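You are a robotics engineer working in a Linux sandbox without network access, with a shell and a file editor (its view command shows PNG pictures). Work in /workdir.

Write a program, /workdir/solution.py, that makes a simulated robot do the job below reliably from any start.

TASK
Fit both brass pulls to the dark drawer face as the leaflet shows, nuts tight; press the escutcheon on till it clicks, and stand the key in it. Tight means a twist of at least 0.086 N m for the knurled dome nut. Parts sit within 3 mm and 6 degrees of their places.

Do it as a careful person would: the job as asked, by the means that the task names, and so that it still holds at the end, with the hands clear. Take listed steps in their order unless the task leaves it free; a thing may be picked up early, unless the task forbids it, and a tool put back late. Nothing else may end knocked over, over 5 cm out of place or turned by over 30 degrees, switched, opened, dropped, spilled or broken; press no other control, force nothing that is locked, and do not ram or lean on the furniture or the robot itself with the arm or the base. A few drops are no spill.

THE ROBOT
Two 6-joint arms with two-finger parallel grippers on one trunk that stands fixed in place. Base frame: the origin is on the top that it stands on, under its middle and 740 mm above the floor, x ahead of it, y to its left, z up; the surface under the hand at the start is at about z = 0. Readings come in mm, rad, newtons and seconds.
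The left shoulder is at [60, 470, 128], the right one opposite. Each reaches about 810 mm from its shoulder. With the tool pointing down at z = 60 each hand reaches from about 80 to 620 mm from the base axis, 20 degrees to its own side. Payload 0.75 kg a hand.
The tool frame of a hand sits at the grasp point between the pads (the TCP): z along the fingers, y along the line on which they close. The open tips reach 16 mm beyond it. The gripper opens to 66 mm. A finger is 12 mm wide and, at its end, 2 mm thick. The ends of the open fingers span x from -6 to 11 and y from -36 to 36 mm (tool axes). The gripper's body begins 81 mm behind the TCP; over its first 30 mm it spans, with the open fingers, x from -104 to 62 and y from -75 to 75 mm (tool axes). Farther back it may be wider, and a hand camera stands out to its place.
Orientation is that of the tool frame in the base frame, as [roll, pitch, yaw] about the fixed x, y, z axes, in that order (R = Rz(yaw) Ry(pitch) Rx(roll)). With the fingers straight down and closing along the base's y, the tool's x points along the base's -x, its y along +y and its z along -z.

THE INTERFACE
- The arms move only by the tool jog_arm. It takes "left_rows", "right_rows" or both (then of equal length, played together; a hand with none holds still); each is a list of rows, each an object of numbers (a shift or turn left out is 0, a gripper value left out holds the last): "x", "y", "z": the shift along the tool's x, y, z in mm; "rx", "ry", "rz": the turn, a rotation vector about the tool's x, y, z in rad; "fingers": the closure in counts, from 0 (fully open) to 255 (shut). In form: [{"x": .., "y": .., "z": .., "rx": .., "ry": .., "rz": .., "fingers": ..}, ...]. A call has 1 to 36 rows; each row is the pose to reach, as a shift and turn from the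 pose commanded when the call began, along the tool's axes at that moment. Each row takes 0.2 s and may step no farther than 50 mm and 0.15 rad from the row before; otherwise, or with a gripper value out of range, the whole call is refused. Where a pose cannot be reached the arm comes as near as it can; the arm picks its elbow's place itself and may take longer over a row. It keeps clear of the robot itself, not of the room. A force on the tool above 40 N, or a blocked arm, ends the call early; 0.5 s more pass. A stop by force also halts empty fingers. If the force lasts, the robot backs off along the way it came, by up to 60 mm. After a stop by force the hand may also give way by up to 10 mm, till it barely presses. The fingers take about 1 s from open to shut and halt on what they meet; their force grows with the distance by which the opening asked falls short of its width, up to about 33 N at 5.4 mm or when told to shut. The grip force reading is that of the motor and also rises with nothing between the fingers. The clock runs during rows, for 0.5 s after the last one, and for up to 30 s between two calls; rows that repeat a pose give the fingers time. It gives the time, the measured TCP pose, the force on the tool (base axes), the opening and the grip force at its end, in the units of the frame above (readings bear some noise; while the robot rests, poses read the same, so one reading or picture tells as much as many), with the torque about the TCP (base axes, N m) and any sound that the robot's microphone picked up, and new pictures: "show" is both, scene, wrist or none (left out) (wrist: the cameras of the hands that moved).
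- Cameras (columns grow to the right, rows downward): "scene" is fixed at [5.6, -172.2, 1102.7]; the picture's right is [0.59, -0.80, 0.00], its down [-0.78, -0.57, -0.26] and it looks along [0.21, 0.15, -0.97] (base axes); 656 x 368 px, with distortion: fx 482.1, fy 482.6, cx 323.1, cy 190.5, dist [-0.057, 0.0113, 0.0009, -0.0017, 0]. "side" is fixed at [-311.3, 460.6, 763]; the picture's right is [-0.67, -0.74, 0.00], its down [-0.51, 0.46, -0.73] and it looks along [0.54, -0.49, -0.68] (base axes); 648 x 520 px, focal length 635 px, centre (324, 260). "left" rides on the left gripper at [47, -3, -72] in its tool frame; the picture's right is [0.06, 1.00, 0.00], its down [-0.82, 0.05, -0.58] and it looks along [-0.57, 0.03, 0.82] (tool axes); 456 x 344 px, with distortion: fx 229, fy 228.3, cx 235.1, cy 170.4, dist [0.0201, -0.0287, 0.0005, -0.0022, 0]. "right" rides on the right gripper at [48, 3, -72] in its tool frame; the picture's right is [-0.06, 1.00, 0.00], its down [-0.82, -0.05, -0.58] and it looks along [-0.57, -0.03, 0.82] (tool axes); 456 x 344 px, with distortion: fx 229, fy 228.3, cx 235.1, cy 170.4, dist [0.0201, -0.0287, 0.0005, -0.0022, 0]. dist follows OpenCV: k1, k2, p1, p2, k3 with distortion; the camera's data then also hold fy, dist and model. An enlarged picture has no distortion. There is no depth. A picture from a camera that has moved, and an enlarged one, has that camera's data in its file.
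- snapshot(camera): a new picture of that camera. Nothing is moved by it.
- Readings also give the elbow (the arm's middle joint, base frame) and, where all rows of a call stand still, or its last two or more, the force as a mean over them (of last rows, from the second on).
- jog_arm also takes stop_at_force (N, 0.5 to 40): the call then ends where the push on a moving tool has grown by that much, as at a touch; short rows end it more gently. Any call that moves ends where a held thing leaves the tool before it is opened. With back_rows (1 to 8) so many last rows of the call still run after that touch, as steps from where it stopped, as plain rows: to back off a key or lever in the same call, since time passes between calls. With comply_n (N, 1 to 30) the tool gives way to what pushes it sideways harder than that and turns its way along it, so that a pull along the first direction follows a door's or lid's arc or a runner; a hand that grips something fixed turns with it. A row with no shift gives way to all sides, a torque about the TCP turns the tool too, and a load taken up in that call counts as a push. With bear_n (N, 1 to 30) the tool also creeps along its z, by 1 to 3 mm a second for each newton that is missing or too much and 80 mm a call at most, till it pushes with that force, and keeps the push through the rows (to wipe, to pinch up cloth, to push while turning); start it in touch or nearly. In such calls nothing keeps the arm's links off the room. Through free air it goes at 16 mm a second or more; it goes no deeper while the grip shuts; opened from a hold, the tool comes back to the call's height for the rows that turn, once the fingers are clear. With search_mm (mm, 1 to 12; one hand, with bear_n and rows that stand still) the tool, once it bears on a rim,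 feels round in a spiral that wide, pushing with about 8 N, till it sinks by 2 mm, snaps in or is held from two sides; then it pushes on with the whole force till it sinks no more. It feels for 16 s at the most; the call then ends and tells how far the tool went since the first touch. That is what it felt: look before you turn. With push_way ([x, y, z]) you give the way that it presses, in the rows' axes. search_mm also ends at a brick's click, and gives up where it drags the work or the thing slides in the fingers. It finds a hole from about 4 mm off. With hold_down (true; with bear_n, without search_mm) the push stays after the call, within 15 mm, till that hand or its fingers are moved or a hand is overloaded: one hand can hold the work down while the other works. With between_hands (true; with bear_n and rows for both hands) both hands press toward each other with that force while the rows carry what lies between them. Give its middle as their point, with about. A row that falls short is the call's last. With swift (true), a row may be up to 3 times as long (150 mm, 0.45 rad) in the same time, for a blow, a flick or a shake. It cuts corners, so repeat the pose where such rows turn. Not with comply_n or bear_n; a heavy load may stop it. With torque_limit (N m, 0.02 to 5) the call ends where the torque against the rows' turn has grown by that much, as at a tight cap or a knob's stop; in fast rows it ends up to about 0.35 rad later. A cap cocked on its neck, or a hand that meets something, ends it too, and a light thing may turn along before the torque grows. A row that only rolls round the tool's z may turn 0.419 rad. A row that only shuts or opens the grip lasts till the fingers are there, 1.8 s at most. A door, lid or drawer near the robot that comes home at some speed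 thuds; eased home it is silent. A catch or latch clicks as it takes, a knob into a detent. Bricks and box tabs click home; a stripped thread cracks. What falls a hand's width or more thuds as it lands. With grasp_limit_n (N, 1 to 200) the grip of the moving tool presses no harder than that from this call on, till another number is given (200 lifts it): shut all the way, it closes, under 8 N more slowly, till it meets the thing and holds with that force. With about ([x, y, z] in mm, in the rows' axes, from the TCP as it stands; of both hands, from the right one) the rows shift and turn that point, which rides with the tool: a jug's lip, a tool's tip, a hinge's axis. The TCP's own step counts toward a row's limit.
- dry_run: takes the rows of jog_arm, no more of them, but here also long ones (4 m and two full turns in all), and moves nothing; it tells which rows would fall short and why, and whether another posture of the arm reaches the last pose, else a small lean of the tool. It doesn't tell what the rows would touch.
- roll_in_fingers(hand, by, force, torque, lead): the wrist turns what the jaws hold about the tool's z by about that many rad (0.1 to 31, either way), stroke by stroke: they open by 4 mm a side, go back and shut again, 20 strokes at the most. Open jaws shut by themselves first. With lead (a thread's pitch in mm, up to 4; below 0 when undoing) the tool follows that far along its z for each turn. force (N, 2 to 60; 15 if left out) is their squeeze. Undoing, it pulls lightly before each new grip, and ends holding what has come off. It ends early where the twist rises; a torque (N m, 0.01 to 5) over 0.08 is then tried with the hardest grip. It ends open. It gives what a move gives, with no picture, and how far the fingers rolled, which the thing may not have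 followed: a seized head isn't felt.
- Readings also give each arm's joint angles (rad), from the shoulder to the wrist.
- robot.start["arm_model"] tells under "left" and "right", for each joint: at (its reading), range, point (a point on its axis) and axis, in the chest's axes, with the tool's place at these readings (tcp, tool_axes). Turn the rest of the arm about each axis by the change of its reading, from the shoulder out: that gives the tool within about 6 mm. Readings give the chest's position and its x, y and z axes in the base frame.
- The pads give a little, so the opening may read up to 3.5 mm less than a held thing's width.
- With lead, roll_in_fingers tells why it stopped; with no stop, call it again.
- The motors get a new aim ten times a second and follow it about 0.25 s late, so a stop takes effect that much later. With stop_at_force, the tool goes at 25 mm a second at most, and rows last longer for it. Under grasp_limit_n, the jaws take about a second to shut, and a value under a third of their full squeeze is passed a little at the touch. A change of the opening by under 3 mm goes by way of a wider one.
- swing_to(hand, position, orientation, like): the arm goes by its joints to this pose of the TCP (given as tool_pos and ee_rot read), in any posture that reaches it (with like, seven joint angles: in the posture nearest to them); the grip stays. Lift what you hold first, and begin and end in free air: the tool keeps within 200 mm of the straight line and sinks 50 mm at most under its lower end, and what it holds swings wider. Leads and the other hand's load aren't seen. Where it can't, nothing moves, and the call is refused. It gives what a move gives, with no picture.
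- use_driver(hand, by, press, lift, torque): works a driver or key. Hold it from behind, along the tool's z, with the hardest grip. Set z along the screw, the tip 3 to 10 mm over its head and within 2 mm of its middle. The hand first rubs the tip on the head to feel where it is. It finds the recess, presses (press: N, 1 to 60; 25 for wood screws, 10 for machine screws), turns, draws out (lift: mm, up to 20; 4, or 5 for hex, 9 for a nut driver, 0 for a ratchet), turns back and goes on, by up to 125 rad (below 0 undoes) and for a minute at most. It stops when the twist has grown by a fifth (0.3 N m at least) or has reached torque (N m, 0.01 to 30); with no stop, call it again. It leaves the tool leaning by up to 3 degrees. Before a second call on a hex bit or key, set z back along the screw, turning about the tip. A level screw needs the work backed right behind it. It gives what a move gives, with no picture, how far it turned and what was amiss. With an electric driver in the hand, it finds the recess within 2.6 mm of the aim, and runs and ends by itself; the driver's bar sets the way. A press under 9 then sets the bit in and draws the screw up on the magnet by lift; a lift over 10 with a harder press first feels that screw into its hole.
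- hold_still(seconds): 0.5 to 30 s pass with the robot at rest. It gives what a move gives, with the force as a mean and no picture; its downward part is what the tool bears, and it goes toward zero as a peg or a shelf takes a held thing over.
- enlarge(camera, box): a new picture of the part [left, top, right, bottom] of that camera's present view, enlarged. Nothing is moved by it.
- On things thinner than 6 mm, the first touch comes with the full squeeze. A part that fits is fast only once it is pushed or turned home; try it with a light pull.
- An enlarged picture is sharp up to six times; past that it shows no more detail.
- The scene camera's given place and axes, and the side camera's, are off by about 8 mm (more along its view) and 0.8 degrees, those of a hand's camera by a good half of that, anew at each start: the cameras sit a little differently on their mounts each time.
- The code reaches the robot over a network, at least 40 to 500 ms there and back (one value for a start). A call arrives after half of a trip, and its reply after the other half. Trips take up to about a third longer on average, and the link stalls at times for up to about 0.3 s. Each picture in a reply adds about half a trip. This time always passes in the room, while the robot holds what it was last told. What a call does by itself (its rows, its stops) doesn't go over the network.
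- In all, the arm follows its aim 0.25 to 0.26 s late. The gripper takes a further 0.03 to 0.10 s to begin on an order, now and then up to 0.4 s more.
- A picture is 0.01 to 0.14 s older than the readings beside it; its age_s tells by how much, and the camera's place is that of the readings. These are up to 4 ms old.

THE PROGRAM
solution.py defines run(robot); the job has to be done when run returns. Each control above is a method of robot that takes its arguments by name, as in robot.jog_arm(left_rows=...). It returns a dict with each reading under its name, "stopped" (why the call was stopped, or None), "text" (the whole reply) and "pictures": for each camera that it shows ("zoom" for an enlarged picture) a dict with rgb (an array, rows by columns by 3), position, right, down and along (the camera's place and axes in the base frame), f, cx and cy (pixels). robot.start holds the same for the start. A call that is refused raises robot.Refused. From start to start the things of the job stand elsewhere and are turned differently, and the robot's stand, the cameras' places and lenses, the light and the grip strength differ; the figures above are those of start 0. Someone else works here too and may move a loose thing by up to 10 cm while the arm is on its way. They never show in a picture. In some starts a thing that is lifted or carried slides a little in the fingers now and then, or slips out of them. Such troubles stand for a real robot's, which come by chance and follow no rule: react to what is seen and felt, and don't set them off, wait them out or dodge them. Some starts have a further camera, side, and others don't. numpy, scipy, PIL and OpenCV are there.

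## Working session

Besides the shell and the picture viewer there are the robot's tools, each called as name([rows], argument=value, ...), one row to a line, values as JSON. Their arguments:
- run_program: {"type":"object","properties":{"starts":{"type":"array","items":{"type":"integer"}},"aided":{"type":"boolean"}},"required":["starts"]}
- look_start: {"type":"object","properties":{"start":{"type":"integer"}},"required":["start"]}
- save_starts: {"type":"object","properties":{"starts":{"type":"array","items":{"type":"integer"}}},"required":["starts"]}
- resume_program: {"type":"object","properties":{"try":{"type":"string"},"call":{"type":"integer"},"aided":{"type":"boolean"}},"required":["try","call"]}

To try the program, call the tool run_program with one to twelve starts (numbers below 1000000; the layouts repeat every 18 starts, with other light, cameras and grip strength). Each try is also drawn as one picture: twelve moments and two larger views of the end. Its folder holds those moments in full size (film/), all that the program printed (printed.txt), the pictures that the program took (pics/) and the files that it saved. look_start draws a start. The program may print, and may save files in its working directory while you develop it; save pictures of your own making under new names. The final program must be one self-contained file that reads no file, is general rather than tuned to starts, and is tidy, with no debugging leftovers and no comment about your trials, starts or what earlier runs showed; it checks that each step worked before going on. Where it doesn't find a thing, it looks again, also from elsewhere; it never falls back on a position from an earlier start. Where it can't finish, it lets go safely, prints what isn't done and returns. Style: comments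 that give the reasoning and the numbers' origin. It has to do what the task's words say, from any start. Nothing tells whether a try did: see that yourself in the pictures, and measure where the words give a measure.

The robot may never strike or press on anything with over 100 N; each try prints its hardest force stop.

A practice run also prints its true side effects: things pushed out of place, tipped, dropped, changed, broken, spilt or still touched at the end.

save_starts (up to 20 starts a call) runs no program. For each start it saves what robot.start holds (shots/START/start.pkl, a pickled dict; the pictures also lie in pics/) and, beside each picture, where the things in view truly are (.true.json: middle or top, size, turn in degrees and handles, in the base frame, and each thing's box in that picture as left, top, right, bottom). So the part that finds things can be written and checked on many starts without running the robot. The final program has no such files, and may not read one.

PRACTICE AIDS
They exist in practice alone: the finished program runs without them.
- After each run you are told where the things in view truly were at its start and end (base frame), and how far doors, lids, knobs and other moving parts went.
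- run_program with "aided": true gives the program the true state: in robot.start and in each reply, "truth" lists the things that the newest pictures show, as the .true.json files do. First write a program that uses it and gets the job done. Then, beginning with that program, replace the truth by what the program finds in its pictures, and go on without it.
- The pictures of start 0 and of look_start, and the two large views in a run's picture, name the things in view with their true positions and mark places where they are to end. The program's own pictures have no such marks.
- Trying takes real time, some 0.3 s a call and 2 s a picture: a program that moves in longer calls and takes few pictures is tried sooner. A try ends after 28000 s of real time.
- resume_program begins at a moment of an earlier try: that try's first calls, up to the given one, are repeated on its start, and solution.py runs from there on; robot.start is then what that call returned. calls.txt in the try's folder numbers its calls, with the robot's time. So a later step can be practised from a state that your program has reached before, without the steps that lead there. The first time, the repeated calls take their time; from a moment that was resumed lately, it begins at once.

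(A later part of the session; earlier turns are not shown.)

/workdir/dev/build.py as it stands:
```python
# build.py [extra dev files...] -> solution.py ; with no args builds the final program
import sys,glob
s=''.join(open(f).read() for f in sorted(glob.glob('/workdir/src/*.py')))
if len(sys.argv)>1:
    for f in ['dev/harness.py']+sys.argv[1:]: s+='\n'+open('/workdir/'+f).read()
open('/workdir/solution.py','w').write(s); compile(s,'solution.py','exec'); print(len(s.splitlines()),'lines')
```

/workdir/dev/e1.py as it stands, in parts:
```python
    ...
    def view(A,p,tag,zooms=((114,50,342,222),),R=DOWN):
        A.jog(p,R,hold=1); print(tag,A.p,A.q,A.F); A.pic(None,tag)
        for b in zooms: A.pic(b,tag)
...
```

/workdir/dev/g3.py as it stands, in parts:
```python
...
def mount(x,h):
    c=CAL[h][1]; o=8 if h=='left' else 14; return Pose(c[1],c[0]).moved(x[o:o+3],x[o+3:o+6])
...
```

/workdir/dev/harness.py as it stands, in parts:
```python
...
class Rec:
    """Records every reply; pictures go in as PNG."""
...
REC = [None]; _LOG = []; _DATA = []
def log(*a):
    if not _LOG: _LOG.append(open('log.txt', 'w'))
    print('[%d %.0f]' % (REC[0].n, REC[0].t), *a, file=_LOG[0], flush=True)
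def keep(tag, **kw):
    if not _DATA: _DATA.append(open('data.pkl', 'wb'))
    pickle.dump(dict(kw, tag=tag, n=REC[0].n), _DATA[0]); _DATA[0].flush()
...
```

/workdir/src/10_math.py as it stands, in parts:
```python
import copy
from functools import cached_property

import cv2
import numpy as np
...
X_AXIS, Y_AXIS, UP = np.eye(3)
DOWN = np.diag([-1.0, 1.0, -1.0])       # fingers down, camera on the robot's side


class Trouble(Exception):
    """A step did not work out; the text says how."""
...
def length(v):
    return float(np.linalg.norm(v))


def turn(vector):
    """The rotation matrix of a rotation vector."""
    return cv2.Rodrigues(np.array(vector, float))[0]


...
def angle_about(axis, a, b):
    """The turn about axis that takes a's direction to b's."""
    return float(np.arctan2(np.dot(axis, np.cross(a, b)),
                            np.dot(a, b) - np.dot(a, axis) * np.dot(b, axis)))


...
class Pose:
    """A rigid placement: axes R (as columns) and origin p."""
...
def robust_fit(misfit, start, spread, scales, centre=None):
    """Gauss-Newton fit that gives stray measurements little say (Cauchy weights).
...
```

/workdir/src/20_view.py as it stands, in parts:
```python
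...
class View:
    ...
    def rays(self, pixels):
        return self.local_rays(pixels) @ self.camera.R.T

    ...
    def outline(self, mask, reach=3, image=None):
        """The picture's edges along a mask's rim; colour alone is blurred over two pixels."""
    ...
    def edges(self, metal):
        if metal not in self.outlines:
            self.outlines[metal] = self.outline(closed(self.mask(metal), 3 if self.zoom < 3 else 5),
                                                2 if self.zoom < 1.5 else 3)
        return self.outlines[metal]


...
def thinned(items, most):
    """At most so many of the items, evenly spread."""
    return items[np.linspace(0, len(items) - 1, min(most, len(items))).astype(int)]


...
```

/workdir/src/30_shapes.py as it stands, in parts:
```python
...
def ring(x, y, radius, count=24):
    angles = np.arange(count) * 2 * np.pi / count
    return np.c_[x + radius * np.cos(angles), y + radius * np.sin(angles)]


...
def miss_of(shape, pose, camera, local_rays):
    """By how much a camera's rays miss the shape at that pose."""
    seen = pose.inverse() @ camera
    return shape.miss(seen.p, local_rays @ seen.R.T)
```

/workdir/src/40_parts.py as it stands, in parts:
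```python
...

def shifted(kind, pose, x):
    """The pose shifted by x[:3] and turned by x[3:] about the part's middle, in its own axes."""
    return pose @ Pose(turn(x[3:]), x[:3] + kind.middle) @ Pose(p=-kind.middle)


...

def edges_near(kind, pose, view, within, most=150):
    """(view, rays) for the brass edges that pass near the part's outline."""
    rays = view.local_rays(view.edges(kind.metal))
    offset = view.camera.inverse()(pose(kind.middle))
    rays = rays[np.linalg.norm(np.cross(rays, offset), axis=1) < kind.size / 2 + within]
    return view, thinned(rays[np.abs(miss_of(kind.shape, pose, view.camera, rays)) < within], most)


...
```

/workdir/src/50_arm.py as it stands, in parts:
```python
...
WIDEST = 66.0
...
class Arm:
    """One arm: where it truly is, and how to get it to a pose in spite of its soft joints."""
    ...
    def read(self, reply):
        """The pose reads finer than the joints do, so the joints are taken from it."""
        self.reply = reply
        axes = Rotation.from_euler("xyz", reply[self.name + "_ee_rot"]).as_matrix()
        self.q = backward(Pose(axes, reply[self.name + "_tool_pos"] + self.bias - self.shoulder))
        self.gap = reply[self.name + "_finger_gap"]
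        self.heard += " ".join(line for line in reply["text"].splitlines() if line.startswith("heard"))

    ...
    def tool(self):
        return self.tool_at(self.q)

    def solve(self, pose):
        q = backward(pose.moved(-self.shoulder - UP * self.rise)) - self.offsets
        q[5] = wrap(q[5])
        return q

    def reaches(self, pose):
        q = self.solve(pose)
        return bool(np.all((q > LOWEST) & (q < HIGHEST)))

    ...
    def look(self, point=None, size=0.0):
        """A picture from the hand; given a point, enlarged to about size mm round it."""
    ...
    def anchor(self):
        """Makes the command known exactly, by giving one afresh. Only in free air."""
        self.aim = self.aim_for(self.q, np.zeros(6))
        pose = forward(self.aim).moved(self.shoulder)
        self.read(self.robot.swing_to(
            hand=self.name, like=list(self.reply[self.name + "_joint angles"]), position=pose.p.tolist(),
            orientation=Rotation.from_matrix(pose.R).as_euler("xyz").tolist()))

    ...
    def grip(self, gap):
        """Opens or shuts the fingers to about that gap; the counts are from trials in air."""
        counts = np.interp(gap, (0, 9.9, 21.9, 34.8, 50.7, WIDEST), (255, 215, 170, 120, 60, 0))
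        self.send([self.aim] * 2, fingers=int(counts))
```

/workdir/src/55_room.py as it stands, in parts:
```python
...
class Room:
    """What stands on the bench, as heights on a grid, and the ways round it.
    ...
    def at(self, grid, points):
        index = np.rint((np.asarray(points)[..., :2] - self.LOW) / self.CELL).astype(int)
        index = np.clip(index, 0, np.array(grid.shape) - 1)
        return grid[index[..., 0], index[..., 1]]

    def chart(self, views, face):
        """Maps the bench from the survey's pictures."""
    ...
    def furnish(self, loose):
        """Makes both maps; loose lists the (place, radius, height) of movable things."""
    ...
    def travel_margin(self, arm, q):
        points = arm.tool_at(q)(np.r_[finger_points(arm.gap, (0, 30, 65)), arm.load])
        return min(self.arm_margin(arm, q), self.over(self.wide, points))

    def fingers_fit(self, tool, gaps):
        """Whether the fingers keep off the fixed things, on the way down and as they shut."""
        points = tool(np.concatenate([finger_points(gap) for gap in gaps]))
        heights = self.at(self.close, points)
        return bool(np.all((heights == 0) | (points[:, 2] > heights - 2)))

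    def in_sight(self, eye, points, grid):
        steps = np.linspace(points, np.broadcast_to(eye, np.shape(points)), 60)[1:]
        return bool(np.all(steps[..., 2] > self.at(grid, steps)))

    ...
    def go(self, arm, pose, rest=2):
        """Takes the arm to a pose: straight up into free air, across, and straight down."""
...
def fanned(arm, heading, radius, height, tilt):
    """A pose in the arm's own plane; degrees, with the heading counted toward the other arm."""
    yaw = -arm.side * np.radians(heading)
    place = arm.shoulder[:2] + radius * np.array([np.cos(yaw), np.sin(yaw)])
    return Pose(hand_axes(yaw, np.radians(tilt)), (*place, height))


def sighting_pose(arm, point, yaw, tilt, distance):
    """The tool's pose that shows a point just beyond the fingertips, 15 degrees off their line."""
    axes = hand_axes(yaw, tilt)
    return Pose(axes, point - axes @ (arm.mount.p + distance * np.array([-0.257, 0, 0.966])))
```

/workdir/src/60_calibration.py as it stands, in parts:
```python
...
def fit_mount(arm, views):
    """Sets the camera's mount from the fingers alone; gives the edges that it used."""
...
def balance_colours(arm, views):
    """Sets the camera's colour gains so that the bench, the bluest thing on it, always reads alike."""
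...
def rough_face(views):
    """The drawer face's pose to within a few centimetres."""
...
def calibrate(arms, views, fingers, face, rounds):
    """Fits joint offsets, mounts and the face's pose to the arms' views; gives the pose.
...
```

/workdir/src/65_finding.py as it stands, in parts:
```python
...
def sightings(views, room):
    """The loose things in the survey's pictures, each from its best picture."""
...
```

```bash
cd /workdir && python - <<'E'
p='src/40_parts.py'; s=open(p).read()
old=s[s.index("def shifted("):s.index("def edges_near(")]
new='''def refined(kind, pose, views, spread, reaches, axes=np.eye(3)):
    """The pose at which the part's outline falls on the pictures' edges.

    spread is how far it may shift (mm) and turn (rad) along the given axes; reaches
    lists, round by round, how far from the outline edges are sought."""
    def moved(x):
        R = turn(axes @ x[3:]) @ pose.R
        return Pose(R, pose(kind.middle) + axes @ x[:3] - R @ kind.middle)

    def misfit(x):
        trial = moved(x)
        return np.concatenate([miss_of(kind.shape, trial, view.camera, rays) for view, rays in sights])

    x = np.zeros(6)
    for within in reaches:
        sights = [(view, edges_near(kind, moved(x), view, within)) for view in views]
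        x, _ = robust_fit(misfit, x, spread, [within / 2, within / 4, within / 8], np.zeros(6))
    return moved(x)


'''
s=s.replace(old,new).replace('"""(view, rays) for the brass edges that pass near the part\'s outline."""','"""Rays to the edges of metal that pass near the part\'s outline."""').replace("    return view, thinned(rays[np.abs(miss_of","    return thinned(rays[np.abs(miss_of")
open(p,'w').write(s)
p='src/55_room.py'; s=open(p).read()
s=s.replace("        return bool(np.all(steps[..., 2] > self.at(grid, steps)))","        return np.all(steps[..., 2] > self.at(grid, steps), axis=0)")
s=s.replace('''    def fingers_fit(''','''    def admits(self, arm, pose):
        """Whether the arm can stand at the pose with its fingers in free air."""
        return arm.reaches(pose) and self.travel_margin(arm, arm.solve(pose)) > 8

    def fingers_fit(''')
s+='''

def viewpoints(room, arm, point, size, tilt_wanted=0.1):
    """Two poses 70 mm apart from which the arm sees a thing well, or None."""
    rim = point + np.c_[ring(0, 0, 0.4 * size, 8), np.zeros(8)]
    options = []
    for tilt, yaw, distance in product((0, 0.25, -0.25, 0.5, -0.5, 0.75), AROUND, (170, 215)):
        middle = sighting_pose(arm, point, yaw, tilt, distance)
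        if arm.reaches(middle):
            poses = [middle @ Pose(p=Y_AXIS * side) for side in (-35, 35)]
            hidden = 1 - np.mean([room.in_sight(pose(arm.mount.p), rim, room.fixed) for pose in poses])
            options.append((2 * abs(tilt - tilt_wanted) + 0.1 * abs(arm.solve(middle)[5])
                            + 4 * hidden + distance / 100 + 0.2 * DICE.random(), poses))
    for _, poses in sorted(options, key=lambda option: option[0]):
        if all(room.admits(arm, pose) for pose in poses):
            return sorted(poses, key=lambda pose: length(pose.p - arm.tool.p))
    return None
'''
open(p,'w').write(s)
p='src/10_math.py'; s=open(p).read()
s=s.replace("from functools import cached_property\n","from functools import cached_property\nfrom itertools import product\n")
s=s.replace("camera on the robot's side\n","camera on the robot's side\nAROUND = np.arange(-6, 6) * np.pi / 6   # headings to choose from\nDICE = np.random.default_rng(0)         # breaks ties, so that a second attempt differs\n",1)
open(p,'w').write(s)
E
cat > src/80_job.py <<'E'


# ---------------------------------------------------------------- knowing the bench

# Poses for the survey, as for fanned(). Between them the two hands see the whole bench.
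# They stay above anything on it, and the upper arm never leans back toward the wall.
SWEEP = [(15, 330, 240, 12), (8, 450, 235, 10), (40, 460, 235, 10), (68, 450, 225, 10),
         (58, 320, 240, 12), (75, 230, 260, 25), (96, 258, 255, 16), (0, 230, 260, 25)]
PARKED = (5, 300, 240, 10)
# Calibration views of the studs, as (wrist roll, tilt, distance). Most are close to the
# postures used in fitting; the tilted and far ones tell the joints' errors apart.
STUDIES = [(0, 0, 170), (0, 0.3, 230), (1.2, -0.25, 180), (1.2, 0, 170), (2.5, 0, 175), (1.6, 0.3, 260),
           (0, -0.3, 200), (-1.2, 0, 170), (-1.6, 0.3, 240), (-2.5, 0, 175)]


class Bench:
    """The two arms, the drawer face and the loose things, as far as they are known."""

    def __init__(self, robot):
        self.arms = [Arm(robot, "left"), Arm(robot, "right")]
        self.room = Room(self.arms)
        self.face = None
        self.things = []

    def park(self, arm):
        if length(arm.tool.p - fanned(arm, *PARKED).p) > 30:
            self.room.go(arm, fanned(arm, *PARKED), rest=0)

    def use(self, arm):
        """Only one arm is ever over the middle of the bench."""
        for other in self.arms:
            if other is not arm:
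                self.park(other)
        return arm

    def refurnish(self):
        self.room.furnish([(thing.place, thing.size / 2 + 4, thing.height) for thing in self.things])

    def sweep(self, arm, shift=0.0):
        """The survey's pictures from one hand, with the headings shifted by some degrees."""
        views = []
        self.use(arm).grip(WIDEST)
        for heading, *rest in SWEEP:
            pose = fanned(arm, heading + shift, *rest)
            if self.room.admits(arm, pose):
                self.room.go(arm, pose)
                views.append(arm.look())
        return views

    def study(self, arm):
        """Wide and enlarged pictures of the studs that the arm can work on."""
        places = [self.face((x, 4, 10)) for x in (-105, 105)]
        places = [place for place in places if length((place - arm.shoulder)[:2]) < 610]
        views = []
        self.use(arm)
        for n, (roll, tilt, distance) in enumerate(STUDIES):
            for place in np.roll(places, n, axis=0):
                heading = angle_about(UP, X_AXIS, place - arm.shoulder)
                pose = sighting_pose(arm, place, heading + roll, tilt, distance)
                if self.room.admits(arm, pose):
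                    self.room.go(arm, pose)
                    views += [arm.look(), arm.look(place, 130)]
                    break
        return views

    def learn(self):
        """Surveys the bench, and calibrates both arms against the drawer face."""
        for arm in self.arms:
            arm.anchor()
            self.park(arm)
        survey = {arm: self.sweep(arm) for arm in self.arms}
        fingers = {arm: fit_mount(arm, survey[arm]) for arm in self.arms}
        for arm in self.arms:
            balance_colours(arm, survey[arm])
        everything = sum(survey.values(), [])
        self.face, _ = calibrate(self.arms, survey, fingers, rough_face(everything), [None])
        self.room.chart(everything, self.face)
        self.things = sightings(everything, self.room)
        self.refurnish()
        views = {arm: survey[arm] + self.study(arm) for arm in self.arms[::-1]}
        self.face, misfit = calibrate(self.arms, views, fingers, self.face, [None, 6, 4, 3, 2])
        if misfit > 1:
            raise Trouble("the pictures of the drawer face do not agree with one another")
        self.room.chart(everything, self.face)
        self.things = sightings(everything, self.room)
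        self.refurnish()

    def close_views(self, place, size, arms, tilt=0.1):
        """Two enlarged pictures of a place, by the first of the arms that can see it."""
        for arm in arms:
            poses = viewpoints(self.room, arm, place, size, tilt)
            if poses:
                views = []
                if self.use(arm).gap < WIDEST - 3:
                    arm.grip(WIDEST)
                for pose in poses:
                    self.room.go(arm, pose)
                    views.append(arm.look(place, max(size + 35, 70)))
                return views
        raise Trouble("neither arm can get a view of it")
E
cat > dev/x4.py <<'E'
_look=Arm.look
def _look_logged(s,*a):
    v=_look(s,*a); v.n=REC[0].n; keep('view',arm=s.name,q=s.q,cam=(v.camera.R,v.camera.p),gap=s.gap,balance=s.balance,args=a); return v
Arm.look=_look_logged
def state(b):
    return dict(face=(b.face.R,b.face.p),arms=[(a.offsets,a.rise,a.mount.R,a.mount.p,a.balance,a.bias,a.learned,a.given_mount.R) for a in b.arms])
def run(robot):
    robot=REC[0]=Rec(robot); b=Bench(robot); t=time.process_time()
    b.learn(); log('face',b.face.p,b.face.yaw*57.3,'cpu',time.process_time()-t,[(a.offsets*57.3,a.rise) for a in b.arms]); keep('state',**state(b))
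    for th in sorted(b.things,key=lambda t:-t.place[1]):
        try:
            for tilt in ([.1] if th.metal=='brass' else [.25,-.25]):
                V=b.close_views(th.place,th.size,sorted(b.arms,key=lambda a:length(a.shoulder-th.place)),tilt); keep('thing',metal=th.metal,place=th.place,size=th.size,views=[v.n for v in V]); log(th.metal,th.place,th.size)
        except Trouble as e: log('TROUBLE',th.place,e)
    for a in b.arms: b.park(a)
E
python dev/build.py dev/x4.py
```

```text
1395 lines
```

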